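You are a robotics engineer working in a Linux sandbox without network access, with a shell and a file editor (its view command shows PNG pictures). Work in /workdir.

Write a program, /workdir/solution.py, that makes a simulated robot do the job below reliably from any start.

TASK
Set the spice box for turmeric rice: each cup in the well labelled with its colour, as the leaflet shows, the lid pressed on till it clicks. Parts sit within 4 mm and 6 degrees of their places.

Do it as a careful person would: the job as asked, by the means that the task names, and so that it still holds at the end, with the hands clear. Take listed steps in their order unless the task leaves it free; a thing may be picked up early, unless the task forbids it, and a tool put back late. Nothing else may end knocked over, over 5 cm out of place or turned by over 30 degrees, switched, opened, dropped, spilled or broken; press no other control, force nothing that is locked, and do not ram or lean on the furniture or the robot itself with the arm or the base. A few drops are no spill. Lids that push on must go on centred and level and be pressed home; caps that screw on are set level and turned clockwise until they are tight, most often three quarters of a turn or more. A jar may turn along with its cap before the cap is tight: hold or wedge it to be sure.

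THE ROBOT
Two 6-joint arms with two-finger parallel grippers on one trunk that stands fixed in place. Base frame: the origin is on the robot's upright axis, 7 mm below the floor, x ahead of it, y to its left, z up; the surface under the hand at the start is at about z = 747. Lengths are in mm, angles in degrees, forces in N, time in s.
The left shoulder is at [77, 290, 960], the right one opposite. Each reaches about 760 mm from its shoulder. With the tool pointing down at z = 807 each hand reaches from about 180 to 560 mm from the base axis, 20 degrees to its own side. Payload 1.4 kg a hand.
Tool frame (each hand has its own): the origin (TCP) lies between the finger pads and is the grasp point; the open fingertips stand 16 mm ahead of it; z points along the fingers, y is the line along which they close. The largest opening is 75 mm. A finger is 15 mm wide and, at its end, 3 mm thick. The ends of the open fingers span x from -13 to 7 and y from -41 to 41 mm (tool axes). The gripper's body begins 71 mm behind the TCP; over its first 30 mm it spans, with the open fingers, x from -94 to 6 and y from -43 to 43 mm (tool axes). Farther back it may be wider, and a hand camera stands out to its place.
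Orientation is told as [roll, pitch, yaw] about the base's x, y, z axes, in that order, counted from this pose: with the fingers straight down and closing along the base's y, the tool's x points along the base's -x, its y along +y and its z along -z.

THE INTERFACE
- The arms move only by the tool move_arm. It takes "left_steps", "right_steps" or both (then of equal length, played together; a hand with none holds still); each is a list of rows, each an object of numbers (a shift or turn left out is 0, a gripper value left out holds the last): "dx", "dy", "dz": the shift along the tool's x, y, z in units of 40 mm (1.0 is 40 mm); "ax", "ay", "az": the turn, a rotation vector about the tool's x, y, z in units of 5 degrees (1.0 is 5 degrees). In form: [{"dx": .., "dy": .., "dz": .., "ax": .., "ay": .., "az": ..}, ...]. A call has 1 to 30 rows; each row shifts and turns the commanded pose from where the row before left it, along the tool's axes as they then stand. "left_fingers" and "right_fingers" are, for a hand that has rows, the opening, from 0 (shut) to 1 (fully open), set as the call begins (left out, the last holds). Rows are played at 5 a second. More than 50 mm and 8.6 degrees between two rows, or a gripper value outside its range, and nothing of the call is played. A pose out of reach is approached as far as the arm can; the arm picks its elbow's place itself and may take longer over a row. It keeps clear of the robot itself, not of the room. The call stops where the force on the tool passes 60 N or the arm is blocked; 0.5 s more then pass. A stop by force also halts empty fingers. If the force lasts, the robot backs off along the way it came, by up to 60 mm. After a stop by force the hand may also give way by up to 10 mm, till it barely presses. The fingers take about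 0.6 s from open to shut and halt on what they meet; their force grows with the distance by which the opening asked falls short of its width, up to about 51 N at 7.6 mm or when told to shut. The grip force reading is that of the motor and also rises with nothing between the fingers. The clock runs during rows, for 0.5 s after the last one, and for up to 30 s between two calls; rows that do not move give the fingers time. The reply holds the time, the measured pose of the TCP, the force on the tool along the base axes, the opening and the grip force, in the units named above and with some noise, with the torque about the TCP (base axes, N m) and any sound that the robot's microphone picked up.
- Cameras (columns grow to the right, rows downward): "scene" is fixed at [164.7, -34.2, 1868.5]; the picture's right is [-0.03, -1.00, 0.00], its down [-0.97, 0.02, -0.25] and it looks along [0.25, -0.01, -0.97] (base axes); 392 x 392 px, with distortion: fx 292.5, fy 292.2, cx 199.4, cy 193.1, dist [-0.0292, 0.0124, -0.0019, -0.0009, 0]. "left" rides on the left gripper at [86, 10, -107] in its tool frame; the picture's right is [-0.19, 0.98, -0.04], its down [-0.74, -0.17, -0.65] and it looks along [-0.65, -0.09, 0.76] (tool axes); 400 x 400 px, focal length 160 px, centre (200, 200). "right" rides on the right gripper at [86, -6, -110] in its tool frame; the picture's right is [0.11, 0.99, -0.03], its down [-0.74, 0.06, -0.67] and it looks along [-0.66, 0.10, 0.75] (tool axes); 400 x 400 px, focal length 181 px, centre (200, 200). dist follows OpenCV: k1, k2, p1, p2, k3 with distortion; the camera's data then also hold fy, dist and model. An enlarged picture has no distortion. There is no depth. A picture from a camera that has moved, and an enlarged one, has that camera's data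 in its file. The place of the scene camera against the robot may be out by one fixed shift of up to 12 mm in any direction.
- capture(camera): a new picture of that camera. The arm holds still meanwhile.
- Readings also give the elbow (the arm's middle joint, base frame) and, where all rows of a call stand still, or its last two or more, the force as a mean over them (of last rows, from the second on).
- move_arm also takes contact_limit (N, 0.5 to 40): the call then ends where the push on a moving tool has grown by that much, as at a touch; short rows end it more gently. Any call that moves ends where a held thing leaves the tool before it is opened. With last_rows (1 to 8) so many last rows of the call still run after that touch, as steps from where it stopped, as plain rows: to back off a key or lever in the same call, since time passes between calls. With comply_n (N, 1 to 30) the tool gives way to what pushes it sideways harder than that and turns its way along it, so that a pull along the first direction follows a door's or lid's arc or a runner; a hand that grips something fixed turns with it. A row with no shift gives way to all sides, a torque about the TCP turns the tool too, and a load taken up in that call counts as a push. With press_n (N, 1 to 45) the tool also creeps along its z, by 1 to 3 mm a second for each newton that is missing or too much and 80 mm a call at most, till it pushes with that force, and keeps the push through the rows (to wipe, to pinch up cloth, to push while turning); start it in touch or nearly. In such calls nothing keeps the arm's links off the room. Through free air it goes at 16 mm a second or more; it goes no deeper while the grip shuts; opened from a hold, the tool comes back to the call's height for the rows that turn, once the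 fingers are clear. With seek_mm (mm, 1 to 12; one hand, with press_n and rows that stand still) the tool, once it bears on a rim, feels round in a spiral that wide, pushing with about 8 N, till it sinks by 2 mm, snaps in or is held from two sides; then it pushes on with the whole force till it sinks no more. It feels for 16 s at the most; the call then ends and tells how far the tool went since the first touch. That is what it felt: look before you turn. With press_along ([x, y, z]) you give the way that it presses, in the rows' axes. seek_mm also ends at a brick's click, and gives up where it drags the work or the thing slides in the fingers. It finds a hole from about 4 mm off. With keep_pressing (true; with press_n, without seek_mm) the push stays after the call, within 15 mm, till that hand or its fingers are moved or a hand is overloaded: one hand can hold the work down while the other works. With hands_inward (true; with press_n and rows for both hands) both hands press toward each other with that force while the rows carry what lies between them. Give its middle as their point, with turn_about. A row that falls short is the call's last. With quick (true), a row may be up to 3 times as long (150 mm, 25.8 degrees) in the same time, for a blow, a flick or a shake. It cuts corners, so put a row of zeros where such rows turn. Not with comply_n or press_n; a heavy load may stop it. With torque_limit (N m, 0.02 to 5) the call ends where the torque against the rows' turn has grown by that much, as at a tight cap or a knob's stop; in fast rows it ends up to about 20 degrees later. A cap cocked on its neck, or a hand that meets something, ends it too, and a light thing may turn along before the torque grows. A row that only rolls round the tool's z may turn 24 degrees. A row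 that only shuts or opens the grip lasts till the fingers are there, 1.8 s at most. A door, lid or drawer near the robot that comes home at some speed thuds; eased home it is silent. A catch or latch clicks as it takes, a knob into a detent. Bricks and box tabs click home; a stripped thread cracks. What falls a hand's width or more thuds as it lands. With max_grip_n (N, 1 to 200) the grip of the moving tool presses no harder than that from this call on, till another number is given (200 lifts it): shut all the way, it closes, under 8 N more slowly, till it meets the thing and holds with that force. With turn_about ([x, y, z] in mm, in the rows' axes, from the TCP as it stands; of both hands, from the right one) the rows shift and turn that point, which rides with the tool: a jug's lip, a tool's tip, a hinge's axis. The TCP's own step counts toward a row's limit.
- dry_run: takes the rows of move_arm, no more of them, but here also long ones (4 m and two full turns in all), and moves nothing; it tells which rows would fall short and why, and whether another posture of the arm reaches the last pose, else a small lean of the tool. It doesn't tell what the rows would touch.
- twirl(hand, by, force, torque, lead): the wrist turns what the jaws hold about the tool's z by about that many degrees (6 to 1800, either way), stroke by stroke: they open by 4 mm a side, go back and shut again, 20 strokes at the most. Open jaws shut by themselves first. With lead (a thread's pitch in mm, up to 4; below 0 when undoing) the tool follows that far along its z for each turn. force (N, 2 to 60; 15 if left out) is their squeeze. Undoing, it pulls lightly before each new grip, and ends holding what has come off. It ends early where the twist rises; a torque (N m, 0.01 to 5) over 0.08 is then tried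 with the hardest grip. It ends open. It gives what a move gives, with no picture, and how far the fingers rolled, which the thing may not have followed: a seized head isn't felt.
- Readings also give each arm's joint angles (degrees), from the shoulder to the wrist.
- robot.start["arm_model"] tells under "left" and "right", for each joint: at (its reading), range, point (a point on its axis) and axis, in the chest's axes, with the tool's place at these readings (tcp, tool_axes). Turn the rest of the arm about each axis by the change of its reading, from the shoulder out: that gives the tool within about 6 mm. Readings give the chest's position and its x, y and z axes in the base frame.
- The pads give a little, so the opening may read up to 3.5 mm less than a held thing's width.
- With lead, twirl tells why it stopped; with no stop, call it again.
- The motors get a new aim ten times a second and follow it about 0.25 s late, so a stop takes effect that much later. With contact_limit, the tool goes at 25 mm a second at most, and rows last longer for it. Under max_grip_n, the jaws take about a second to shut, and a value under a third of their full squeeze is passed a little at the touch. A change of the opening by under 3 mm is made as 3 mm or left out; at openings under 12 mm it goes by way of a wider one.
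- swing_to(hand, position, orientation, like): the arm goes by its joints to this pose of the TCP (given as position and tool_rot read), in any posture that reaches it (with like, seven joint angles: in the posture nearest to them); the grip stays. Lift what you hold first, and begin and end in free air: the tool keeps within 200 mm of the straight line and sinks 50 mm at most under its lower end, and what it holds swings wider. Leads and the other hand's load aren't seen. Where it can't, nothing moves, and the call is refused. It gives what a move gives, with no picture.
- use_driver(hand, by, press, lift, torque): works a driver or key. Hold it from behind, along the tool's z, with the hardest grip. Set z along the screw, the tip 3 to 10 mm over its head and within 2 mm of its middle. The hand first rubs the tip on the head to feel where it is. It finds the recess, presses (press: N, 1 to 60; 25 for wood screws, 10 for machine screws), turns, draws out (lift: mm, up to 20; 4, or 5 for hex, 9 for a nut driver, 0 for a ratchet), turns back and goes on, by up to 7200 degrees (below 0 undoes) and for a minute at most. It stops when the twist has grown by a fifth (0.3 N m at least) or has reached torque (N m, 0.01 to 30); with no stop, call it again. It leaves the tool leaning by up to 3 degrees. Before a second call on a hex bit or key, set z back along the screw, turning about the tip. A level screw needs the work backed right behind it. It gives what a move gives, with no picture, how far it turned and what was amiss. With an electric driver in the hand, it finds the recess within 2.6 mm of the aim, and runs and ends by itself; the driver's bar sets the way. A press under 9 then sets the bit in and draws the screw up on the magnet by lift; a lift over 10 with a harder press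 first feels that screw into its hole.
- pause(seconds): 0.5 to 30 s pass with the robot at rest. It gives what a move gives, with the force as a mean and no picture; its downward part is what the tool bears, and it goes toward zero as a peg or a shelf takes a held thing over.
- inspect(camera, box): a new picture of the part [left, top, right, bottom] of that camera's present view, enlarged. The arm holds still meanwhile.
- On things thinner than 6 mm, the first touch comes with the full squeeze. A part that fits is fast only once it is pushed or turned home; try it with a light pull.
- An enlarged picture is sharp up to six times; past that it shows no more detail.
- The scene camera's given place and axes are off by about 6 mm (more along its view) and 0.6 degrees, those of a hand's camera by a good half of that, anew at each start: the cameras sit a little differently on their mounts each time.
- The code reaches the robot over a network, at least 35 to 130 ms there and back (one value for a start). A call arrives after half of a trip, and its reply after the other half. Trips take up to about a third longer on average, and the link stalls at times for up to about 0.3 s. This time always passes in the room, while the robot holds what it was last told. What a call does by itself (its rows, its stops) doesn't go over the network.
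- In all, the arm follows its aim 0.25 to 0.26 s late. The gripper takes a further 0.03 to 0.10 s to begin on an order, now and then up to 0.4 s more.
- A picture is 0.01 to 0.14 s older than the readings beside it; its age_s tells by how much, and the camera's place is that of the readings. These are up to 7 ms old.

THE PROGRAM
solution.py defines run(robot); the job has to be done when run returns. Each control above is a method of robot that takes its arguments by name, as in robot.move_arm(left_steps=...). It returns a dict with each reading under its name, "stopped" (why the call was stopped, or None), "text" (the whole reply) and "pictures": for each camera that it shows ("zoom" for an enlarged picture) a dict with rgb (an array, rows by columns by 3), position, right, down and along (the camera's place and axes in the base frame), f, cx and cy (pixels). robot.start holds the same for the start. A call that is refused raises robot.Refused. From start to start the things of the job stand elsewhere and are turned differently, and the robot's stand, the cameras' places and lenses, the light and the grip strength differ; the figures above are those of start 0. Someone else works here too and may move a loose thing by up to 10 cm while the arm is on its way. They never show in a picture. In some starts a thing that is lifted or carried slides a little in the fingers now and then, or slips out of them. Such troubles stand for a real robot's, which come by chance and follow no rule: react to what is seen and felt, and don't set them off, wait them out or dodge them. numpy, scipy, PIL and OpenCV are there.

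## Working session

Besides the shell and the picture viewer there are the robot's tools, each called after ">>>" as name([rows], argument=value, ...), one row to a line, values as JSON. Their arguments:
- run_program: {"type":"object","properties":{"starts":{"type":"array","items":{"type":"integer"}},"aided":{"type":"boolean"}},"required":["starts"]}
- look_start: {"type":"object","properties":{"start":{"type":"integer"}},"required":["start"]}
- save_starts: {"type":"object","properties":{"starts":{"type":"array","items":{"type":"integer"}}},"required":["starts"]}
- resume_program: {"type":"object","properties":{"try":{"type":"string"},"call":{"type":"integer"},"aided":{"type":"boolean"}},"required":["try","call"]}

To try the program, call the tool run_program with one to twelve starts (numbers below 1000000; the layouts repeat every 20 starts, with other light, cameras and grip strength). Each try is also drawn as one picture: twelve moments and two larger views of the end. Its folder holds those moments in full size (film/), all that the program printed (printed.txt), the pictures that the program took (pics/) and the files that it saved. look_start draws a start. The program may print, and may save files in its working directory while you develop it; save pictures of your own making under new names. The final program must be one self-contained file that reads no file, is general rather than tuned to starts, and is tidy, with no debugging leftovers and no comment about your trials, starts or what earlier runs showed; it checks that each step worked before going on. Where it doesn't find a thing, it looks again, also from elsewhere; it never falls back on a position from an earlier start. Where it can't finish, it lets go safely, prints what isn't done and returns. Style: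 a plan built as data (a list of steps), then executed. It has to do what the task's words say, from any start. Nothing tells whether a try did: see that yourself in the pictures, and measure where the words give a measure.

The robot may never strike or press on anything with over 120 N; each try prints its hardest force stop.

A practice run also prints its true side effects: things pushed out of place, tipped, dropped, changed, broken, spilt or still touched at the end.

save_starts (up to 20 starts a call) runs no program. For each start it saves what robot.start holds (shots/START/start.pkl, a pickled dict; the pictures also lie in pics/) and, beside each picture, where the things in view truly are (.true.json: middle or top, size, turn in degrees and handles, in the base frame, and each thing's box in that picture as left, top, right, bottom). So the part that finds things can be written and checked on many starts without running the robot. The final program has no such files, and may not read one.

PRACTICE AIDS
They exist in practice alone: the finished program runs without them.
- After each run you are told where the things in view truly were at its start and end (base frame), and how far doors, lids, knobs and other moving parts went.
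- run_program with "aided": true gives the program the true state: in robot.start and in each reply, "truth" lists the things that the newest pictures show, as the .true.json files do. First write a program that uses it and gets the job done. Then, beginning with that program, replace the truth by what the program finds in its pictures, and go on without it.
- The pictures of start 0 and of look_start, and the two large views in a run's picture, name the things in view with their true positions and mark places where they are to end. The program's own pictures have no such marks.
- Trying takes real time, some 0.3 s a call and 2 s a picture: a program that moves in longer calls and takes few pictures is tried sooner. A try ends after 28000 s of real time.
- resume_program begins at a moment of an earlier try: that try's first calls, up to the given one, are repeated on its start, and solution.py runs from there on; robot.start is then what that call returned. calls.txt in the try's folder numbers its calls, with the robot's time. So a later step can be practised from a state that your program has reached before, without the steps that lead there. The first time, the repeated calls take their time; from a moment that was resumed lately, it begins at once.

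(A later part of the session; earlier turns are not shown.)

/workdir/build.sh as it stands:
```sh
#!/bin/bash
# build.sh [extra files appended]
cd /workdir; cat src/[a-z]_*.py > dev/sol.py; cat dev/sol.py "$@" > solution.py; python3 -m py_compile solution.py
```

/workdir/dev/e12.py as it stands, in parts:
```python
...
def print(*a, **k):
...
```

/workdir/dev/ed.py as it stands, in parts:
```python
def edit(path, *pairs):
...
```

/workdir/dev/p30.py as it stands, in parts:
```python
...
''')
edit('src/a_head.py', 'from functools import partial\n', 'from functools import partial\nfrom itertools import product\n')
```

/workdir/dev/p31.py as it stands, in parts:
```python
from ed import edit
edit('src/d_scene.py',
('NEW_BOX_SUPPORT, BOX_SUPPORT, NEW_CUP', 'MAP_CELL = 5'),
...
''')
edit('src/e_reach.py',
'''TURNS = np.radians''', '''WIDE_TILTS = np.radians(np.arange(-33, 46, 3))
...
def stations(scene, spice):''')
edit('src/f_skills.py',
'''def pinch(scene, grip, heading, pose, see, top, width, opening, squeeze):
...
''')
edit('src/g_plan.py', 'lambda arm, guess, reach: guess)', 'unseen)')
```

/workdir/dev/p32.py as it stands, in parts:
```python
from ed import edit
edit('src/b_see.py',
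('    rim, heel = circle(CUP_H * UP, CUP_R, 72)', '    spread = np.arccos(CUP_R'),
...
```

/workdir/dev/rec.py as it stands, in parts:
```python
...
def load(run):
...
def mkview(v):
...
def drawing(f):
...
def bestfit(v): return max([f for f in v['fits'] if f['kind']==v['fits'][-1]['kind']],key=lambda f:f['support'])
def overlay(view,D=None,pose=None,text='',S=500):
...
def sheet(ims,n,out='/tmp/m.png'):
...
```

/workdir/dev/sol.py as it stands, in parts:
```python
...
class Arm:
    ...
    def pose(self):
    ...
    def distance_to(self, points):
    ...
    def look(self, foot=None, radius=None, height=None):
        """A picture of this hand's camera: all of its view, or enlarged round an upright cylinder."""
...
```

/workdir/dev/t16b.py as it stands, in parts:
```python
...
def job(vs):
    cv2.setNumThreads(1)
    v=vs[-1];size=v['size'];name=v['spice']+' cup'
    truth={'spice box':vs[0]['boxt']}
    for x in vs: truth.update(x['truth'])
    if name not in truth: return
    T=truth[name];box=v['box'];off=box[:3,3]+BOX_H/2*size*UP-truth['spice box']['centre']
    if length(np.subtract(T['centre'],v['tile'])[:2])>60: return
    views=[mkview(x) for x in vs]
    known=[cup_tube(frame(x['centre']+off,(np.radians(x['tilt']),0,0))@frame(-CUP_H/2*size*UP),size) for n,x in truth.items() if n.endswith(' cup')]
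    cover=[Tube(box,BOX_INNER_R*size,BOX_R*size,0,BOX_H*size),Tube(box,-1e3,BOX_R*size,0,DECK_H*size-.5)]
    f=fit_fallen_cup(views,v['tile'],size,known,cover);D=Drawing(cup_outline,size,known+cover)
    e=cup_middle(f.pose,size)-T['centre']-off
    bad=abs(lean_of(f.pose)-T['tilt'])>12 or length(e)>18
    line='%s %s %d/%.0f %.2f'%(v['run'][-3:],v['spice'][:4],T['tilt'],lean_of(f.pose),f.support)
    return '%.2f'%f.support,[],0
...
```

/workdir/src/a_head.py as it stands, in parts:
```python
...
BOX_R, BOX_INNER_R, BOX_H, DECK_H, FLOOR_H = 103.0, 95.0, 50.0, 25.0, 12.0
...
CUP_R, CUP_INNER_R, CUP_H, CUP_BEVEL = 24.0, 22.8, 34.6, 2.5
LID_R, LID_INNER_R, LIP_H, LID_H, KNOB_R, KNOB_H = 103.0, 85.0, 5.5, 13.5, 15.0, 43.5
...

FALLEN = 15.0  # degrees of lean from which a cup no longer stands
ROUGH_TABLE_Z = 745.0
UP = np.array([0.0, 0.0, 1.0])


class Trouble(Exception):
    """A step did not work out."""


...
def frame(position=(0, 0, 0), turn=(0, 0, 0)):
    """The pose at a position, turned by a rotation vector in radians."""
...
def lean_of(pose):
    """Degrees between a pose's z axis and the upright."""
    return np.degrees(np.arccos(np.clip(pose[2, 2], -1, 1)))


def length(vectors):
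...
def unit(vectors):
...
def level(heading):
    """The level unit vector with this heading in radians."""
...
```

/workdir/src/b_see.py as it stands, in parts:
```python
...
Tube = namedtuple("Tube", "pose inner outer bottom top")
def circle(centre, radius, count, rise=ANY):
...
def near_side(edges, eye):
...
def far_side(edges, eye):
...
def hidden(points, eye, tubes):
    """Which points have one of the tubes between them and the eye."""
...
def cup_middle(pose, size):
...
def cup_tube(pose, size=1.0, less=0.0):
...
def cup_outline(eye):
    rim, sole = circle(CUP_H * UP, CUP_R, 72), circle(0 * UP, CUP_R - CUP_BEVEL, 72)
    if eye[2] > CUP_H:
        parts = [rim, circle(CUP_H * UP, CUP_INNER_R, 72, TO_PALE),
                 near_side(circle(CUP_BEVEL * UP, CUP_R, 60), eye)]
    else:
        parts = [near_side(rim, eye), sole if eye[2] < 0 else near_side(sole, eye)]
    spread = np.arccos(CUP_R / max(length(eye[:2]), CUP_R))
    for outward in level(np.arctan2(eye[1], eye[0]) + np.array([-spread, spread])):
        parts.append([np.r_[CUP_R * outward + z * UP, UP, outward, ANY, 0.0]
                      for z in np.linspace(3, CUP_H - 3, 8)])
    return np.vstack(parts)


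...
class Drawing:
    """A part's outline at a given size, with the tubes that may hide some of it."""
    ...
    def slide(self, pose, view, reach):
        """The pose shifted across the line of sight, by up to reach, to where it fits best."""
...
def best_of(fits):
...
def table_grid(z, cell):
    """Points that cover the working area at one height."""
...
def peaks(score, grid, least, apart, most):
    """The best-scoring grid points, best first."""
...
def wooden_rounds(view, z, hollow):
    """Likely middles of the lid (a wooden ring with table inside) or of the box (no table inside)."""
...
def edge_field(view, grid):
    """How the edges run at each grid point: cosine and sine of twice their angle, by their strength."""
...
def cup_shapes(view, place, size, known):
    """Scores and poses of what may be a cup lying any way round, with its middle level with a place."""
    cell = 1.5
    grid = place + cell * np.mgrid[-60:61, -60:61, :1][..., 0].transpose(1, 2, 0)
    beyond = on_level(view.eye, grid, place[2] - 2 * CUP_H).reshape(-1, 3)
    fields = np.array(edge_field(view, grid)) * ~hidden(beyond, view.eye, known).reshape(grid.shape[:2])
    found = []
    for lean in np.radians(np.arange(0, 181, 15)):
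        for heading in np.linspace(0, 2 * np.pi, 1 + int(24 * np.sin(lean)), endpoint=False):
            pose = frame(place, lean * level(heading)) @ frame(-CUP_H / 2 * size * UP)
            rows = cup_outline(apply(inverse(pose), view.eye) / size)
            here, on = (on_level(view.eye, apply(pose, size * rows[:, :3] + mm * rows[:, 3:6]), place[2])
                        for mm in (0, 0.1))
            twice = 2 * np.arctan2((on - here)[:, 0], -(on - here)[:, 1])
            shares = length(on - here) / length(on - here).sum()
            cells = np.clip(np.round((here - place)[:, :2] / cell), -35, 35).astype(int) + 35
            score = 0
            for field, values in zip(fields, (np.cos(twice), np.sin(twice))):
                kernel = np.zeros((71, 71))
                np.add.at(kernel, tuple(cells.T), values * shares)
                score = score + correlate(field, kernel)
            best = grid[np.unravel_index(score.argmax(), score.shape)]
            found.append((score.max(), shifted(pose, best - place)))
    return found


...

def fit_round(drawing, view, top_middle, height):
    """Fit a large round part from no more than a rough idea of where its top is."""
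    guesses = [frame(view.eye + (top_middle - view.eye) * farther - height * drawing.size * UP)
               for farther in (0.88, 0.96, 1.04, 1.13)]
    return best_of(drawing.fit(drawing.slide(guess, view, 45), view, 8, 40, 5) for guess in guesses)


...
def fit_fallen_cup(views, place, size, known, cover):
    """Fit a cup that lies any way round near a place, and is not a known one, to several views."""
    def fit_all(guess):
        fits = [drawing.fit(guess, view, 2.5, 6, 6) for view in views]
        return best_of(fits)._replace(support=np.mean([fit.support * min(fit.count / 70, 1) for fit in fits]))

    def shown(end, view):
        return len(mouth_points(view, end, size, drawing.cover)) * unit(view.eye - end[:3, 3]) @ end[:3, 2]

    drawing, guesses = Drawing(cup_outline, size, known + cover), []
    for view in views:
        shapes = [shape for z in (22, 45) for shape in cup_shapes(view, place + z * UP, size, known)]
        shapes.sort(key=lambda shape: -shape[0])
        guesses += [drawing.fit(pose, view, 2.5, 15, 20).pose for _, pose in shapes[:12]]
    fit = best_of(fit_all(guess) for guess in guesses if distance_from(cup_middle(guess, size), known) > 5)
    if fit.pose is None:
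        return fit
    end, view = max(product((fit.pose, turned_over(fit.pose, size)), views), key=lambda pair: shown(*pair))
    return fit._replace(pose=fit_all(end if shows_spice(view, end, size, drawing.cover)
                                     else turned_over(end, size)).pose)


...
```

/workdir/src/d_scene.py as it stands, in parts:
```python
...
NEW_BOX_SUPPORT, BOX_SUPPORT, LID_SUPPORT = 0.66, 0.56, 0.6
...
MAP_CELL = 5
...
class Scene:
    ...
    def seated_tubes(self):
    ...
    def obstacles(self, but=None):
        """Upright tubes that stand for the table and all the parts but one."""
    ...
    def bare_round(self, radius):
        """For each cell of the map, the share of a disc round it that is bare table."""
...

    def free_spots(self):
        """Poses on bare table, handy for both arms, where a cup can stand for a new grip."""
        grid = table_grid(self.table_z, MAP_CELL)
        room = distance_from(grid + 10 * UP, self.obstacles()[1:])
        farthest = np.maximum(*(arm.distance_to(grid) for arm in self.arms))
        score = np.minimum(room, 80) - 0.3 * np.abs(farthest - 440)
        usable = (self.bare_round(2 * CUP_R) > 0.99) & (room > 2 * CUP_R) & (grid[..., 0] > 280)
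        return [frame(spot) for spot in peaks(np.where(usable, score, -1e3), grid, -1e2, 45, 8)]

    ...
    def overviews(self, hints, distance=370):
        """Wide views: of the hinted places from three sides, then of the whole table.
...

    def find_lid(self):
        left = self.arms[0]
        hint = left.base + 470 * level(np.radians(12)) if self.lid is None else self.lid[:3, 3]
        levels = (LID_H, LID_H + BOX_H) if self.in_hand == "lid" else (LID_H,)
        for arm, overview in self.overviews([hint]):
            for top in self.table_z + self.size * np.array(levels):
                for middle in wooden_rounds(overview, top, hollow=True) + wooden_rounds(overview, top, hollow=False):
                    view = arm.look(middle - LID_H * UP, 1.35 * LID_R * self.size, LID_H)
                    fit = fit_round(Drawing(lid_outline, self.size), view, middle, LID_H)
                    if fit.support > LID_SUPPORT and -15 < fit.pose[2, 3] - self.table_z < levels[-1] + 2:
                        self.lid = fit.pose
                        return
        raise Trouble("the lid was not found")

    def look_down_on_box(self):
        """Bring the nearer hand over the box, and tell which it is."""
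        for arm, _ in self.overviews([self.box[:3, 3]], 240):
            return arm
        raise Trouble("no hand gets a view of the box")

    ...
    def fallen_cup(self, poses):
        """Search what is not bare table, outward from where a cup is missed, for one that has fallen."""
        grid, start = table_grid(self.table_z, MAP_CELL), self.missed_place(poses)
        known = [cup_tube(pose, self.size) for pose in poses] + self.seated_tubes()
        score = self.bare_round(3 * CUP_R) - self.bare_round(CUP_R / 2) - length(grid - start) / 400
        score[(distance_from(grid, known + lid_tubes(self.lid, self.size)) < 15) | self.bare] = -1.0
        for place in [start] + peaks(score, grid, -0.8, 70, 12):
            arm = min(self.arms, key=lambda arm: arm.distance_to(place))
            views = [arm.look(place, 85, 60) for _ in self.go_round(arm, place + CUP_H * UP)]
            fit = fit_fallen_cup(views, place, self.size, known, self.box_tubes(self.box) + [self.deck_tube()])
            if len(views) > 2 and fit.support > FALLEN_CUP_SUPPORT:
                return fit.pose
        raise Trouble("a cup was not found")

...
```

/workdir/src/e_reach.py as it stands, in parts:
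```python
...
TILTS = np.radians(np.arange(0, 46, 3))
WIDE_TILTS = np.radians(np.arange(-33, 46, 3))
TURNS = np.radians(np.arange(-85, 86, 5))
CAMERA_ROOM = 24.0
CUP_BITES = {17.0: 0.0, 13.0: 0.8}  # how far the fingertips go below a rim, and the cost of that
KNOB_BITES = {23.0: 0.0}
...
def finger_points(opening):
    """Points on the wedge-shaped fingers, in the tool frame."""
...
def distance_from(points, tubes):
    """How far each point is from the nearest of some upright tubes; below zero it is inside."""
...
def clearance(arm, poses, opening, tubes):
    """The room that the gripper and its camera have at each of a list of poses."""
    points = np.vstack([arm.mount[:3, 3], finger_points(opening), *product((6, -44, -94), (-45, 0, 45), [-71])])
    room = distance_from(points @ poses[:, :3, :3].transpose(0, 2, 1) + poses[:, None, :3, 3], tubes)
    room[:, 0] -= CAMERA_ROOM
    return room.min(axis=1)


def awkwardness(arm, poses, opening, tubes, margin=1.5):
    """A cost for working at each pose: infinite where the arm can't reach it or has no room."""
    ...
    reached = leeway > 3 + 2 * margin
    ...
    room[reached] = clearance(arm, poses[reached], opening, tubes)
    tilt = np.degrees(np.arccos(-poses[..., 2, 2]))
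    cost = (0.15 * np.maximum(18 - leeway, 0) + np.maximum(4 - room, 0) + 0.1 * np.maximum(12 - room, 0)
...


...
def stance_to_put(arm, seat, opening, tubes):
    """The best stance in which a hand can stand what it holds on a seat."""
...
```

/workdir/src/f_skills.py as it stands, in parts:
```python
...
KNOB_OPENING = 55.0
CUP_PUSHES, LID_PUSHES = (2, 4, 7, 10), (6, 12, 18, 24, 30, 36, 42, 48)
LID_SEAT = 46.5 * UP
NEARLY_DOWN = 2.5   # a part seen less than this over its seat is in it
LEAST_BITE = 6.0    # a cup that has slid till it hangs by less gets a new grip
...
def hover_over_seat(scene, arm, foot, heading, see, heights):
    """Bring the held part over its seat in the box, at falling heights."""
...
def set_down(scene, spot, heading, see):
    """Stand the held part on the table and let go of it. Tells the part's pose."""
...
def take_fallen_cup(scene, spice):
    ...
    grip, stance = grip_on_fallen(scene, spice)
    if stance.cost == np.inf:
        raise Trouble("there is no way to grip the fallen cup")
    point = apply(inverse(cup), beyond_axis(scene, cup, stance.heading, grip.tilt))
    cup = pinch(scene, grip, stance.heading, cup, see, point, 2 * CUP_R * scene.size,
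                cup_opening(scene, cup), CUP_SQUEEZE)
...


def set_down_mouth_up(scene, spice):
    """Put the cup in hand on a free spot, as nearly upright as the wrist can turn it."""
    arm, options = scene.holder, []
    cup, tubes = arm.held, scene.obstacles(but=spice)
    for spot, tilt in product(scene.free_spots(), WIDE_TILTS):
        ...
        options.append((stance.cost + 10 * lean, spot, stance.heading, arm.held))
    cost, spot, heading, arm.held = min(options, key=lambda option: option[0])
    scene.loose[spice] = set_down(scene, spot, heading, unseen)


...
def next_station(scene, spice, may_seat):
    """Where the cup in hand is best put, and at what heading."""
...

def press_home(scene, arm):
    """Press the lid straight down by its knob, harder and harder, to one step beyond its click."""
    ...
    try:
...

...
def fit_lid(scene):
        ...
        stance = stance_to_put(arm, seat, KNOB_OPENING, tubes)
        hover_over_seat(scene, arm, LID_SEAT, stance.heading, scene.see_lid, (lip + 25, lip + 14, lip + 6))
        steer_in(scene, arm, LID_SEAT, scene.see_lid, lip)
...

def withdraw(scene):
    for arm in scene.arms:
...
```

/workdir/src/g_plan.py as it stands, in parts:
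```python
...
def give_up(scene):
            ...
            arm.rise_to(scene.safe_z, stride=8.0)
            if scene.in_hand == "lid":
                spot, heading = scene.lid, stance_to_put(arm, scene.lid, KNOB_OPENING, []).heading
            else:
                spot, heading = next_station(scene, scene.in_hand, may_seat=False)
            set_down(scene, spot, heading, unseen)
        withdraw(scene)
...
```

```bash
cd /workdir && grep -nE "DROPPED|!!|fit_fallen|grip_on_fallen|find_cups [a-z]|TRUTH (cumin|napkin)" runs/024_start110/log.txt | grep -vE "!! (place_cup|take_fallen|find_cups)" | cut -d: -f2- | awk '/fit_fallen/{split($0,a,"sup "); if (a[2]+0<0.6) next} {print}' | cut -c1-150 | head -40; echo; grep -A22 "DROPPED lid" runs/024_start107/log.txt | grep -vE "wooden|TRUTH|fit_box_near" | cut -c1-170
```

```text
[51]    find_cups turm [ -6. -12.   3.] urad [ -5. -11.   3.] must [ -6. -14.   3.] curr [ -7. -12.   3.] chil [ -7. -11.   3.] cumi [ -4. -14.   3.] 
[70] DROPPED turmeric [413.0, -465.0, 748.0] 178
[70]   !! seat_cup test 
[317]    fit_fallen_cup 4 views at [ 495. -390.  734.]: sup 0.60 middle [ 562. -369.  746.] lean 56
[333]    fit_fallen_cup 4 views at [ 470. -495.  734.]: sup 0.65 middle [ 403. -480.  746.] lean 171
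[333]    find_cups turm [-12. -13.  34.] urad [ -6. -11.   3.] must [ -7. -14.   3.] curr [ -9. -15.   3.] chil [ -7. -11.   3.] cumi [ -6. -14.   3.]
[333]    grip_on_fallen ((right, 36.00, -0.42), (17.46, -1.53))
[349]       TRUTH napkin [390.0, -567.0, 751.0] tilt 0 yaw 0
[353]       TRUTH napkin [392.0, -567.0, 750.0] tilt 0 yaw 0
[542]    fit_fallen_cup 4 views at [356. -23. 734.]: sup 0.92 middle [361. -16. 760.] lean 90
[542]    find_cups turm [-13. -19.  33.] urad [ -4. -12.   3.] must [ -7. -16.   3.] curr [ -7. -14.   3.] chil [ -7. -13.   3.] cumi [ -4. -16.   3.]
[542]    grip_on_fallen ((left, 36.00, -0.42), (2.30, 0.67))
[562]   !! pinch the fingers did not get round the part cup sup 0.92/120 at [347.3 -28.4 756. ] lean 89.5
[742]    fit_fallen_cup 4 views at [348. -28. 734.]: sup 0.91 middle [361. -16. 760.] lean 89
[742]    find_cups turm [-13. -18.  33.] urad [ -5. -11.   3.] must [ -6. -13.   3.] curr [ -6. -12.   3.] chil [ -6. -11.   3.] cumi [ -4. -13.   3.]
[742]    grip_on_fallen ((left, 36.00, -0.37), (2.47, 0.67))
[750]   !! pinch the fingers did not get round the part cup sup 0.94/120 at [347.2 -27.3 758.2] lean 90.3
[933]    fit_fallen_cup 4 views at [348. -27. 734.]: sup 0.93 middle [361. -16. 760.] lean 90
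[933]    find_cups turm [-13. -18.  33.] urad [ -5. -11.   3.] must [ -6. -13.   3.] curr [ -6. -12.   3.] chil [ -7. -11.   3.] cumi [ -5. -13.   3.]
[933]    grip_on_fallen ((left, 36.00, -0.37), (2.49, 0.67))
[989]    find_cups turm [ -4. -11.   7.] urad [ -6. -11.   3.] must [ -8. -14.   3.] curr [ -8. -13.   3.] chil [ -7. -11.   3.] cumi [ -6. -14.   3.]
[1071] DROPPED urad dal [477.0, -20.0, 768.0] 36
[1071]   !! seat_cup test 
[1249]    fit_fallen_cup 4 views at [466. -53. 734.]: sup 0.68 middle [478. -31. 773.] lean 37
[1249]    find_cups urad [-9. -6. 24.] must [ -7. -14.   3.] curr [ -6. -13.   3.] chil [ -7. -11.   3.] cumi [ -5. -14.   3.] pean [ -6. -13.   3.]
[1249]    grip_on_fallen ((right, 36.00, 0.16), (0.51, -0.39))
[1305]    find_cups urad [ -2. -14.   7.] must [ -7. -15.   3.] curr [ -9. -15.   3.] chil [ -7. -12.   3.] cumi [ -4. -16.   3.] pean [ -6. -14.   3.
[1373]       TRUTH cumin cup [498.0, -194.0, 751.0] tilt 0 yaw -154.0
[1603]   !! see_cup the cup is not where it was cup sup 0.20/187 at [ 561.1 -194.9  729.6] lean 5.4
[1603]   !! pinch the cup is not where it was cup sup 0.20/187 at [ 561.1 -194.9  729.6] lean 5.4
[1629]    find_cups cumi [ -5. -13.   3.] pean [ -6. -12.   3.]
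[1645]       TRUTH cumin cup [497.0, -194.0, 796.0] tilt 0 yaw -154.0
[1652]       TRUTH cumin cup [501.0, 21.0, 793.0] tilt 0 yaw -111.0
[1652] DROPPED cumin [501.0, 21.0, 793.0] 0
[1652]   !! seat_cup test 
[1861]    fit_fallen_cup 4 views at [615.  20. 734.]: sup 0.64 middle [718.  59. 748.] lean 133
[1879]    fit_fallen_cup 4 views at [725. 130. 734.]: sup 0.62 middle [719. 125. 756.] lean 137
[1922]   !! recover a cup was not found cup sup 0.82/188 at [ 609.4 -197.7  760.4] lean 48.7
[2187]    fit_fallen_cup 4 views at [710.  35. 734.]: sup 0.62 middle [623.  56. 791.] lean 38
[2187]   !! recover a cup was not found cup sup 0.76/188 at [759.2  54.5 773.7] lean 75.0

[1817] DROPPED lid [570.0, 234.0, 793.0] 22
[1817]   !! fit_lid test 
[1817] >> recover .
[1818] >> find_lid .
[1821]    find_lid ('lid sup 0.60/320 at [495.6 133.7 776. ] lean 1.0', array([ -74.42, -100.33,   47.96]))
[1821] >> find_box .
[1824]    find_box (array([495.05, 134.  , 740.34]), array([498., 128., 740.]))
[1824]    recover done None
[1824] >> fit_lid .
[1824] >> pinch . (left, 23.00, 0.21) -0.37 [495.6 133.7 776. ] . [ 0.    0.   19.14] 29.06 55.00 200
[1826]   !! see_lid the lid is not where it was lid sup 0.56/285 at [495.1 136.  776.3] lean 0.4
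[1826]   !! pinch the lid is not where it was lid sup 0.56/285 at [495.1 136.  776.3] lean 0.4
[1826]   !! fit_lid the lid is not where it was lid sup 0.56/285 at [495.1 136.  776.3] lean 0.4
[1826] >> recover .
[1826] >> find_lid .
```

```bash
cd /workdir && dev/L 024_start110 543 562 | cut -c1-150 | head -22; cd dev && python3 - <<'EOF'
from rec import *
ims=[]
V={v['n']:v for v in load('024_start107')['views']}
for n in sorted(V):
    if 1818<=n<=1821:
        v=V[n];view=mkview(v)
        ims.append(overlay(view,drawing(bestfit(v)),bestfit(v)['pose'],str(n),330) if v['fits'] else overlay(view,text=str(n),S=330))
V=load('024_start110')['views']
for v in [v for v in V if v['n']>1652 and 'fallen_cup' in v['who']][:2]+[v for v in V if 334<v['n']<352][-2:]:
    view=mkview(v);ims.append(overlay(view,drawing(bestfit(v)),bestfit(v)['pose'],str(v['n']),330))
sheet(ims,3)
EOF
```

```text
[547] see_cup cup sup 0.89/122 at [346.4 -27.8 759.1] lean 89.9
[549] settle left err [-0.63 0.19 -1.46] rot [-0.16 -0. -0.1 ]
[550] see_cup cup sup 0.92/121 at [346.9 -27.8 758.3] lean 90.5
[552] settle left err [ 0.54 -0.85 8.7 ] rot [-0.22 0.08 -0.1 ]
[553] see_cup cup sup 0.87/120 at [347.6 -28.8 757.3] lean 90.4
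[555] settle left err [-0.37 -0.8 9.18] rot [-1.13 0.31 0.08]
[556] see_cup cup sup 0.88/120 at [347.5 -29.1 756.6] lean 90.2
[558] settle left err [-0.31 -0.33 9.38] rot [-0.7 0.48 0.07]
[559] see_cup cup sup 0.88/120 at [347.3 -28.6 756.5] lean 89.5
[561] settle left err [-0.14 -0.77 8.6 ] rot [-0.87 0.25 0.1 ]
[562] see_cup cup sup 0.92/120 at [347.3 -28.4 756. ] lean 89.5
[562] !! pinch the fingers did not get round the part cup sup 0.92/120 at [347.3 -28.4 756. ] lean 89.5
[562] !! take_fallen_cup the fingers did not get round the part cup sup 0.92/120 at [347.3 -28.4 756. ] lean 89.5
[562] !! place_cup the fingers did not get round the part cup sup 0.92/120 at [347.3 -28.4 756. ] lean 89.5
[562] >> recover .
```

View /tmp/m.png

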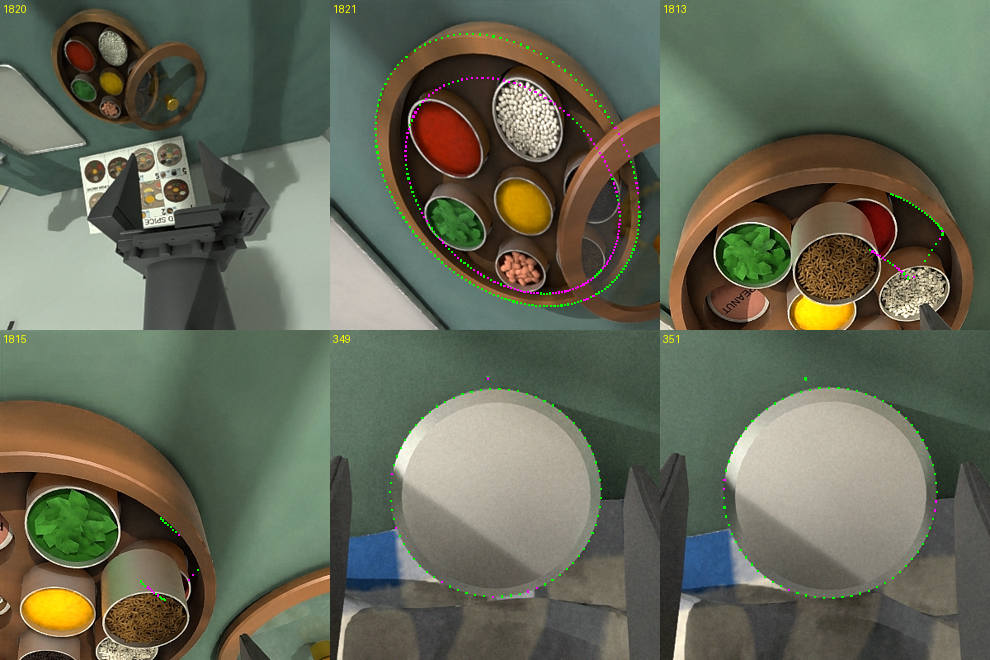

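```bash
cd /workdir/dev && cat > p33.py <<'EOF'
from ed import edit
edit('src/a_head.py',
'''    return np.degrees(np.arccos(np.clip(pose[2, 2], -1, 1)))''', '''    return np.degrees(np.arccos(np.clip(pose[..., 2, 2], -1, 1)))''',
'''
FALLEN = 15.0  # degrees of lean from which a cup no longer stands
ROUGH_TABLE_Z = 745.0
UP = np.array([0.0, 0.0, 1.0])
''', '''UP = np.array([0.0, 0.0, 1.0])
LID_SEAT = 46.5 * UP

FALLEN = 15.0  # degrees of lean from which a cup no longer stands
ROUGH_TABLE_Z = 745.0
''')
edit('src/b_see.py',
'''        parts = [near_side(rim, eye), sole if eye[2] < 0 else near_side(sole, eye)]
''', '''        heel = far_side(circle(1.5 * CUP_BEVEL * UP, CUP_R, 60), eye)
        core = Tube(frame(), -1e3, CUP_R - CUP_BEVEL + 0.8, 0.0, CUP_H)
        parts = [near_side(rim, eye), heel[~hidden(heel[:, :3], eye, [core])],
                 sole if eye[2] < 0 else near_side(sole, eye)]
''',
'''    fields = np.array(edge_field(view, grid)) * ~hidden(beyond, view.eye, known).reshape(grid.shape[:2])
''', '''    rims = [tube._replace(inner=tube.outer - 5, bottom=tube.top - 3) for tube in known]
    fields = np.array(edge_field(view, grid)) * ~hidden(beyond, view.eye, rims).reshape(grid.shape[:2])
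''',
'for z in (22, 45) for shape', 'for z in (22, 44, 66) for shape',
'shapes[:12]]', 'shapes[:16]]',
('def fit_round(drawing, view, top_middle, height):', '    return best_of(drawing.fit(drawing.slide('),
'''def fit_round(drawing, view, top_middle, height, turns=((0, 0, 0),)):
    """Fit a large round part from no more than a rough idea of where its top is."""
    guesses = [frame(view.eye + (top_middle - view.eye) * farther - height * drawing.size * UP, turn)
               for farther in (0.88, 0.96, 1.04, 1.13) for turn in turns]
''')
edit('src/d_scene.py',
('    def free_spots(self):', '        return [frame(spot) for spot in peaks('),
'''    def free_spots(self, radius=2 * CUP_R):
        """Poses on bare table, handy for both arms, where a part can stand for a new grip."""
        grid = table_grid(self.table_z, MAP_CELL)
        room = distance_from(grid + 10 * UP, self.obstacles()[1:])
        farthest = np.maximum(*(arm.distance_to(grid) for arm in self.arms))
        score = np.minimum(room, 80) - 0.3 * np.abs(farthest - 440)
        usable = (self.bare_round(radius) > 0.99) & (room > radius) & (grid[..., 0] > 280)
''',
('    def find_lid(self):', '    def look_down_on_box(self):'),
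'''    def lid_under(self, arm, middle):
        """The pose of the lid if its top is near a point; once it has fallen, it may lean on the box."""
        view = arm.look(middle - LID_H * UP, 1.35 * LID_R * self.size, LID_H)
        hinge = unit(np.cross(UP, middle - self.box[:3, 3]))
        turns = [np.radians(lean) * hinge for lean in ((0, 12, 24) if self.in_hand == "lid" else (0,))]
        fit = fit_round(Drawing(lid_outline, self.size), view, middle, LID_H, turns)
        *aside, height = (fit.pose - self.box)[:3, 3] / self.size
        lowest = LID_SEAT[2] - 5 if length(aside) < 30 else -15
        return fit.pose if fit.support > LID_SUPPORT and lowest < height < BOX_H + 15 else None

    def find_lid(self):
        left, fallen = self.arms[0], self.in_hand == "lid"
        hint = left.base + 470 * level(np.radians(12)) if self.lid is None else self.lid[:3, 3]
        tops = self.table_z + self.size * (LID_H + np.array((0, BOX_H) if fallen else (0,)))
        for arm, overview in self.overviews([hint]):
            middles = [middle for top, hollow in product(tops, (True, False))
                       for middle in wooden_rounds(overview, top, hollow)]
            for middle in middles + fallen * [np.r_[hint[:2], tops.mean()]]:
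                lid = self.lid_under(arm, middle)
                if lid is not None:
                    self.lid = lid
                    return
        raise Trouble("the lid was not found")

''',
'''        known = [cup_tube(pose, self.size) for pose in poses] + self.seated_tubes()
        score =''', '''        known = [cup_tube(pose, self.size, less=-1.5) for pose in poses + list(map(self.in_box, self.seated.values()))]
        score =''')
edit('src/e_reach.py',
'np.arange(-33, 46, 3)', 'np.arange(-27, 46, 3)',
'CAMERA_ROOM = 24.0\n', '''BODY_POINTS = list(product(range(-84, 0, 20), range(-40, 41, 20), [-85]))
CAMERA_ROOM, BODY_ROOM = 24.0, 15.0
''',
('    points = np.vstack([arm.mount[:3, 3], finger_points', '    return room.min(axis=1)'),
'''    points = np.vstack([arm.mount[:3, 3], finger_points(opening), BODY_POINTS])
    room = distance_from(points @ poses[:, :3, :3].transpose(0, 2, 1) + poses[:, None, :3, 3], tubes)
    room[:, 0] -= CAMERA_ROOM
    room[:, -len(BODY_POINTS):] -= BODY_ROOM
''',
'tilt = np.degrees(np.arccos(-poses[..., 2, 2]))', 'tilt = 180 - lean_of(poses)')
edit('src/f_skills.py',
'LID_SEAT = 46.5 * UP\n', '',
'''def press_home(scene, arm):''', '''def lay_lid_down(scene):
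    spots = scene.free_spots(1.2 * LID_R) or [frame(scene.lid[:3, 3])]
    stances = [stance_to_put(scene.holder, spot, KNOB_OPENING, scene.obstacles(but="lid")) for spot in spots]
    stance, spot = min(zip(stances, spots), key=lambda option: option[0].cost)
    if stance.cost == np.inf:
        raise Trouble("there is nowhere to put the lid")
    scene.lid = set_down(scene, spot, stance.heading, unseen)


def press_home(scene, arm):''',
'''        hover_over_seat(scene, arm, LID_SEAT,''', '''        if stance.cost == np.inf:
            lay_lid_down(scene)
            raise Trouble("the lid needs a new grip")
        hover_over_seat(scene, arm, LID_SEAT,''',
'''    cost, spot, heading, arm.held = min(options, key=lambda option: option[0])
    scene.loose''', '''    cost, spot, heading, held = min(options, key=lambda option: option[0])
    arm.held = held if cost < np.inf else cup
    if cost == np.inf:
        raise Trouble("there is nowhere to put the cup")
    scene.loose''',
'''    arm, options = scene.holder, []
''', '''    arm, options = scene.holder, [(np.inf, None, None, None)]
''')
edit('src/g_plan.py',
('            if scene.in_hand == "lid":', '        withdraw(scene)'),
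'''            if scene.in_hand == "lid":
                lay_lid_down(scene)
            else:
                set_down(scene, *next_station(scene, scene.in_hand, may_seat=False), unseen)
''')
EOF
python3 p33.py; cd .. && ./build.sh && cd dev; sed -i 's/frame(-CUP_H\/2\*size\*UP),size) for n,x/frame(-CUP_H\/2*size*UP),size,-1.5) for n,x/' t16.py t16b.py; export OMP_NUM_THREADS=1 OPENBLAS_NUM_THREADS=1; python3 t16.py; cat > t19.py <<'EOF'
from rec import *
V=[v for v in load('024_start110')['views'] if v['n']>1652 and 'fallen_cup' in v['who']][:4]
c=[Tube(*t) for t in V[0]['fits'][0]['cover']];size=V[0]['size']
known=[cup_tube(t.pose,size,-1.5) for t in c[:-2]]
f=fit_fallen_cup([mkview(v) for v in V],np.array([495,8,734.]),size,known,c[-2:]);print('\non top:',f.support,cup_middle(f.pose,size),lean_of(f.pose))
EOF
python3 t19.py
```

```text
101 turm 180/178 0.83; 101 urad 90/90 0.85; 101 must 0/0 0.78; 101 curr 90/90 0.78; 101 chil 146/146 0.79; 101 cumi 41/41 0.76; 101 pean 96/95 0.79; 102 turm 180/179 0.78; 102 urad 90/89 0.87; 102 must 0/0 0.66; 102 curr 180/180 0.77; 102 chil 180/179 0.83; 102 cumi 39/39 0.67; 102 pean 53/56 0.64; 103 urad 90/89 0.72; 103 curr 0/0 0.70; 103 chil 180/179 0.71; 103 cumi 0/0 0.72; 103 pean 83/84 0.54; 105 must 90/90 0.71; 105 curr 180/175 0.72; 105 chil 0/1 0.87; 105 cumi 180/179 0.82; 105 pean 165/164 0.86; 109 turm 90/90 0.70; 109 urad 0/1 0.82; 109 curr 180/178 0.80; 109 chil 180/179 0.79; 109 cumi 0/0 0.71; 110 turm 180/173 0.68; 110 urad 90/90 0.74; 110 must 88/88 0.82; 110 curr 0/0 0.98; 110 chil 48/49 0.80; 110 cumi 180/180 0.66; 110 pean 84/83 0.81; 
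on top: 0.9305727434498363 [501.56  10.77 798.01] 0.3129398615592213
```

```bash
cd /workdir/dev; export OMP_NUM_THREADS=1 OPENBLAS_NUM_THREADS=1; timeout 560 python3 t16b.py; cd ..; ./build.sh dev/dbg.py dev/e12.py
```

```text
0.60; 0.47; 0.50; 0.44; 0.43; 0.46; 0.41; 0.57; 0.43; 0.54; 0.50; 0.43; 0.57; 0.53; 0.49; 0.51; 0.53; 0.56; 0.59; 0.59; 0.44; 0.56; 0.43; 0.50; 0.49; 0.54; 0.46; 0.40; 0.46; 0.52; 0.49; 0.52; 0.46; 0.48; 0.51; 0.58; 
```

>>> run_program(starts=[107,102,104,106,113,116], aided=true)

```text
start 107: the program ran to its end; ended at 673 s after 555 calls; force stops 0; side effects: none; picture: runs/025_start107/film.png
truly, at the start (base frame, mm): spice box middle [498.0, 128.0, 764.0], turned -9.0 degrees; turmeric cup middle [405.0, -242.0, 761.0], turned 101.0 degrees; mustard seed cup middle [568.0, -289.0, 761.0], turned -87.0 degrees; urad dal cup middle [432.0, -112.0, 761.0], turned 78.0 degrees; chilli powder cup middle [572.0, -135.0, 761.0], turned -57.0 degrees; curry leaf cup middle [412.0, -174.0, 761.0], turned 120.0 degrees; peanut cup middle [469.0, -258.0, 761.0], turned -133.0 degrees; cumin cup middle [520.0, -177.0, 761.0], turned 169.0 degrees; spice box lid middle [674.0, 389.0, 761.0], turned -90.0 degrees; napkin middle [497.0, -500.0, 763.0], its own corners [[499.0, -481.0, 740.0], [479.0, -598.0, 748.0], [515.0, -617.0, 740.0], [582.0, -389.0, 740.0]], 30% lying open; spice cup tray middle [507.0, -183.0, 746.0], turned -100.0 degrees
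truly, at the end (base frame, mm): spice box middle [498.0, 128.0, 764.0], turned -9.0 degrees; turmeric cup middle [212.0, 102.0, 757.0], turned -117.0 degrees; mustard seed cup middle [568.0, -289.0, 761.0], turned -87.0 degrees; urad dal cup middle [436.0, -128.0, 761.0], turned 73.0 degrees; chilli powder cup middle [572.0, -135.0, 761.0], turned -57.0 degrees; curry leaf cup middle [412.0, -174.0, 761.0], turned 120.0 degrees; peanut cup middle [469.0, -258.0, 761.0], turned -133.0 degrees; cumin cup middle [520.0, -177.0, 761.0], turned 169.0 degrees; spice box lid middle [674.0, 389.0, 761.0], turned -90.0 degrees; napkin middle [497.0, -500.0, 763.0], its own corners [[499.0, -481.0, 740.0], [479.0, -598.0, 748.0], [515.0, -617.0, 740.0], [582.0, -389.0, 740.0]], 30% lying open; spice cup tray middle [507.0, -183.0, 746.0], turned -100.0 degrees
DROP turmeric 90
turmeric: test
turmeric: the cup is not where it was
turmeric: the cup is not where it was
turmeric: the cup is not where it was
turmeric: the cup is not where it was
turmeric: the left arm was stopped: out of reach
turmeric: the cup is not where it was
Not done: turmeric; urad dal; mustard seed; curry leaf; chilli powder;

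start 102: the program ran to its end; ended at 4635 s after 3311 calls; force stops 0; side effects: none; picture: runs/025_start102/film.png
truly, at the start (base frame, mm): spice box middle [435.0, 93.0, 761.0], turned -62.0 degrees; turmeric cup middle [646.0, -194.0, 756.0], turned -19.0 degrees; mustard seed cup middle [476.0, -271.0, 756.0], turned 10.0 degrees; urad dal cup middle [537.0, -192.0, 756.0], turned 111.0 degrees; chilli powder cup middle [455.0, -209.0, 756.0], turned 156.0 degrees; curry leaf cup middle [573.0, -252.0, 756.0], turned -37.0 degrees; peanut cup middle [423.0, -130.0, 756.0], turned 93.0 degrees; cumin cup middle [575.0, -61.0, 756.0], turned -117.0 degrees; spice box lid middle [488.0, 387.0, 757.0], turned 97.0 degrees; napkin middle [537.0, -447.0, 757.0], its own corners [[536.0, -428.0, 734.0], [534.0, -547.0, 742.0], [572.0, -560.0, 734.0], [603.0, -324.0, 734.0]], 30% lying open
truly, at the end (base frame, mm): spice box middle [435.0, 93.0, 761.0], turned -62.0 degrees; turmeric cup middle [436.0, 93.0, 765.0], turned -62.0 degrees; mustard seed cup middle [497.0, 127.0, 765.0], turned 170.0 degrees; urad dal cup middle [436.0, 163.0, 765.0], turned 137.0 degrees; chilli powder cup middle [375.0, 130.0, 765.0], turned 65.0 degrees; curry leaf cup middle [374.0, 59.0, 765.0], turned -14.0 degrees; peanut cup middle [434.0, 23.0, 765.0], turned 139.0 degrees; cumin cup middle [495.0, 56.0, 765.0], turned -141.0 degrees; spice box lid middle [435.0, 93.0, 806.0], turned 51.0 degrees; napkin middle [537.0, -447.0, 757.0], its own corners [[536.0, -428.0, 734.0], [534.0, -547.0, 742.0], [572.0, -560.0, 734.0], [603.0, -324.0, 734.0]], 30% lying open; spice cup tray middle [539.0, -163.0, 739.0], turned -70.0 degrees
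DROP turmeric 90
turmeric: test
turmeric: the fingers did not get round the part
turmeric: the fingers did not get round the part
DROP mustard seed 94
mustard seed: test
DROP chilli powder 90
chilli powder: test
chilli powder: the fingers did not get round the part
chilli powder: a cup was not found
chilli powder: a cup was not found
chilli powder: a cup was not found
chilli powder: a cup was not found
DROP lid 21
press the lid on till it clicks: test
The spice box is set and its lid has clicked.

start 104: the program ran to its end; ended at 2053 s after 1394 calls; force stops 0; side effects: none; picture: runs/025_start104/film.png
truly, at the start (base frame, mm): spice box middle [416.0, 198.0, 768.0], turned 143.0 degrees; turmeric cup middle [552.0, -116.0, 764.0], turned -22.0 degrees; mustard seed cup middle [474.0, -2.0, 764.0], turned 53.0 degrees; urad dal cup middle [640.0, -185.0, 764.0], turned -136.0 degrees; chilli powder cup middle [614.0, 17.0, 764.0], turned 8.0 degrees; curry leaf cup middle [488.0, -168.0, 764.0], turned -126.0 degrees; peanut cup middle [490.0, -93.0, 764.0], turned -89.0 degrees; cumin cup middle [553.0, -183.0, 764.0], turned -5.0 degrees; spice box lid middle [382.0, 533.0, 765.0], turned -54.0 degrees; napkin middle [631.0, -369.0, 766.0], its own corners [[628.0, -351.0, 744.0], [644.0, -469.0, 752.0], [683.0, -476.0, 744.0], [678.0, -238.0, 744.0]], 30% lying open
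truly, at the end (base frame, mm): spice box middle [416.0, 198.0, 768.0], turned 143.0 degrees; turmeric cup middle [298.0, 144.0, 767.0], turned -118.0 degrees; mustard seed cup middle [485.0, -10.0, 764.0], turned 52.0 degrees; urad dal cup middle [640.0, -185.0, 764.0], turned -136.0 degrees; chilli powder cup middle [614.0, 17.0, 764.0], turned 8.0 degrees; curry leaf cup middle [488.0, -168.0, 764.0], turned -126.0 degrees; peanut cup middle [491.0, -93.0, 764.0], turned -89.0 degrees; cumin cup middle [553.0, -183.0, 764.0], turned -5.0 degrees; spice box lid middle [382.0, 533.0, 765.0], turned -54.0 degrees; napkin middle [631.0, -369.0, 766.0], its own corners [[628.0, -351.0, 744.0], [644.0, -469.0, 752.0], [683.0, -476.0, 744.0], [678.0, -238.0, 744.0]], 30% lying open
DROP turmeric 90
turmeric: test
turmeric: there is no way to grip the fallen cup
turmeric: there is no way to grip the fallen cup
turmeric: there is no way to grip the fallen cup
turmeric: there is no way to grip the fallen cup
turmeric: there is no way to grip the fallen cup
turmeric: there is no way to grip the fallen cup
Not done: turmeric; urad dal; mustard seed; curry leaf; chilli powder;

start 106: the program ran to its end; ended at 1255 s after 1103 calls; force stops 0; side effects: none; picture: runs/025_start106/film.png
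truly, at the start (base frame, mm): spice box middle [537.0, 84.0, 775.0], turned 176.0 degrees; turmeric cup middle [513.0, -320.0, 771.0], turned 119.0 degrees; mustard seed cup middle [606.0, -305.0, 771.0], turned 21.0 degrees; urad dal cup middle [454.0, -262.0, 771.0], turned 31.0 degrees; chilli powder cup middle [600.0, -178.0, 771.0], turned 126.0 degrees; curry leaf cup middle [435.0, -331.0, 771.0], turned 50.0 degrees; peanut cup middle [540.0, -239.0, 771.0], turned -124.0 degrees; cumin cup middle [457.0, -174.0, 771.0], turned 16.0 degrees; spice box lid middle [478.0, 439.0, 771.0], turned -106.0 degrees; napkin middle [551.0, -511.0, 772.0], its own corners [[551.0, -492.0, 750.0], [547.0, -611.0, 757.0], [585.0, -625.0, 750.0], [620.0, -390.0, 750.0]], 30% lying open; spice cup tray middle [528.0, -239.0, 755.0], turned -90.0 degrees
truly, at the end (base frame, mm): spice box middle [537.0, 84.0, 775.0], turned 176.0 degrees; turmeric cup middle [537.0, 85.0, 779.0], turned -156.0 degrees; mustard seed cup middle [533.0, 19.0, 779.0], turned 56.0 degrees; urad dal cup middle [593.0, 48.0, 779.0], turned 73.0 degrees; chilli powder cup middle [597.0, 114.0, 779.0], turned -161.0 degrees; curry leaf cup middle [541.0, 151.0, 779.0], turned 75.0 degrees; peanut cup middle [483.0, 121.0, 779.0], turned -45.0 degrees; cumin cup middle [479.0, 56.0, 779.0], turned 28.0 degrees; spice box lid middle [537.0, 84.0, 817.0], turned -147.0 degrees; napkin middle [551.0, -511.0, 772.0], its own corners [[551.0, -492.0, 750.0], [547.0, -611.0, 757.0], [585.0, -625.0, 750.0], [620.0, -390.0, 750.0]], 30% lying open; spice cup tray middle [528.0, -239.0, 755.0], turned -90.0 degrees
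DROP turmeric 0
turmeric: test
DROP urad dal 67
urad dal: test
DROP chilli powder 0
chilli powder: test
DROP lid 0
press the lid on till it clicks: test
The spice box is set and its lid has clicked.

start 113: the program ran to its end; ended at 1269 s after 1069 calls; force stops 0; side effects: none; picture: runs/025_start113/film.png
truly, at the start (base frame, mm): spice box middle [580.0, 77.0, 758.0], turned -13.0 degrees; turmeric cup middle [523.0, -210.0, 755.0], turned 83.0 degrees; mustard seed cup middle [442.0, -106.0, 755.0], turned -29.0 degrees; urad dal cup middle [589.0, -158.0, 755.0], turned 24.0 degrees; chilli powder cup middle [440.0, -262.0, 755.0], turned -110.0 degrees; curry leaf cup middle [575.0, -272.0, 755.0], turned -150.0 degrees; peanut cup middle [496.0, -293.0, 755.0], turned 45.0 degrees; cumin cup middle [454.0, -201.0, 755.0], turned 135.0 degrees; spice box lid middle [498.0, 384.0, 755.0], turned -176.0 degrees; napkin middle [488.0, -486.0, 757.0], its own corners [[490.0, -467.0, 735.0], [469.0, -585.0, 742.0], [505.0, -604.0, 735.0], [573.0, -376.0, 735.0]], 30% lying open; spice cup tray middle [513.0, -208.0, 740.0], turned -99.0 degrees
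truly, at the end (base frame, mm): spice box middle [580.0, 77.0, 758.0], turned -13.0 degrees; turmeric cup middle [422.0, -172.0, 761.0], turned 144.0 degrees; mustard seed cup middle [442.0, -105.0, 755.0], turned -29.0 degrees; urad dal cup middle [589.0, -158.0, 755.0], turned 24.0 degrees; chilli powder cup middle [440.0, -262.0, 755.0], turned -110.0 degrees; curry leaf cup middle [575.0, -272.0, 755.0], turned -150.0 degrees; peanut cup middle [496.0, -293.0, 755.0], turned 45.0 degrees; cumin cup middle [456.0, -207.0, 755.0], turned 136.0 degrees; spice box lid middle [498.0, 384.0, 755.0], turned -176.0 degrees; napkin middle [488.0, -486.0, 757.0], its own corners [[490.0, -467.0, 735.0], [469.0, -585.0, 742.0], [505.0, -604.0, 735.0], [573.0, -376.0, 735.0]], 30% lying open; spice cup tray middle [513.0, -208.0, 740.0], turned -99.0 degrees
turmeric: the right arm was stopped: stopped in row 6 (right hand): th
DROP turmeric 90
turmeric: test
turmeric: there is no way to grip the fallen cup
turmeric: there is no way to grip the fallen cup
turmeric: there is no way to grip the fallen cup
turmeric: there is no way to grip the fallen cup
turmeric: there is no way to grip the fallen cup
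Not done: turmeric; urad dal; mustard seed; curry leaf; chilli powder;

start 116: the program ran to its end; ended at 2401 s after 1426 calls; force stops 0; side effects: none; picture: runs/025_start116/film.png
truly, at the start (base frame, mm): spice box middle [537.0, 84.0, 758.0], turned -93.0 degrees; turmeric cup middle [618.0, -146.0, 754.0], turned 58.0 degrees; mustard seed cup middle [542.0, -293.0, 754.0], turned 39.0 degrees; urad dal cup middle [446.0, -236.0, 754.0], turned 26.0 degrees; chilli powder cup middle [542.0, -214.0, 754.0], turned -147.0 degrees; curry leaf cup middle [451.0, -302.0, 754.0], turned -148.0 degrees; peanut cup middle [622.0, -301.0, 754.0], turned 88.0 degrees; cumin cup middle [469.0, -137.0, 754.0], turned -137.0 degrees; spice box lid middle [491.0, 465.0, 755.0], turned 121.0 degrees; napkin middle [521.0, -496.0, 755.0], its own corners [[521.0, -478.0, 733.0], [515.0, -597.0, 741.0], [553.0, -611.0, 733.0], [592.0, -376.0, 733.0]], 30% lying open; spice cup tray middle [547.0, -236.0, 739.0], turned -89.0 degrees
truly, at the end (base frame, mm): spice box middle [537.0, 84.0, 758.0], turned -93.0 degrees; turmeric cup middle [354.0, -402.0, 750.0], turned -100.0 degrees; mustard seed cup middle [542.0, -293.0, 754.0], turned 39.0 degrees; urad dal cup middle [446.0, -236.0, 754.0], turned 26.0 degrees; chilli powder cup middle [542.0, -214.0, 754.0], turned -147.0 degrees; curry leaf cup middle [451.0, -302.0, 754.0], turned -148.0 degrees; peanut cup middle [622.0, -301.0, 754.0], turned 88.0 degrees; cumin cup middle [469.0, -137.0, 754.0], turned -137.0 degrees; spice box lid middle [491.0, 465.0, 755.0], turned 121.0 degrees; napkin middle [521.0, -496.0, 755.0], its own corners [[521.0, -478.0, 733.0], [515.0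, -597.0, 741.0], [553.0, -611.0, 733.0], [592.0, -376.0, 733.0]], 30% lying open; spice cup tray middle [547.0, -236.0, 739.0], turned -89.0 degrees
turmeric: the right arm was stopped: stopped in row 6 (right hand): th
DROP turmeric 180
turmeric: test
turmeric: a cup was not found
turmeric: a cup was not found
turmeric: there is no way to grip the fallen cup
turmeric: there is no way to grip the fallen cup
turmeric: the cup is not where it was
Not done: turmeric; urad dal; mustard seed; curry leaf; chilli powder;
```

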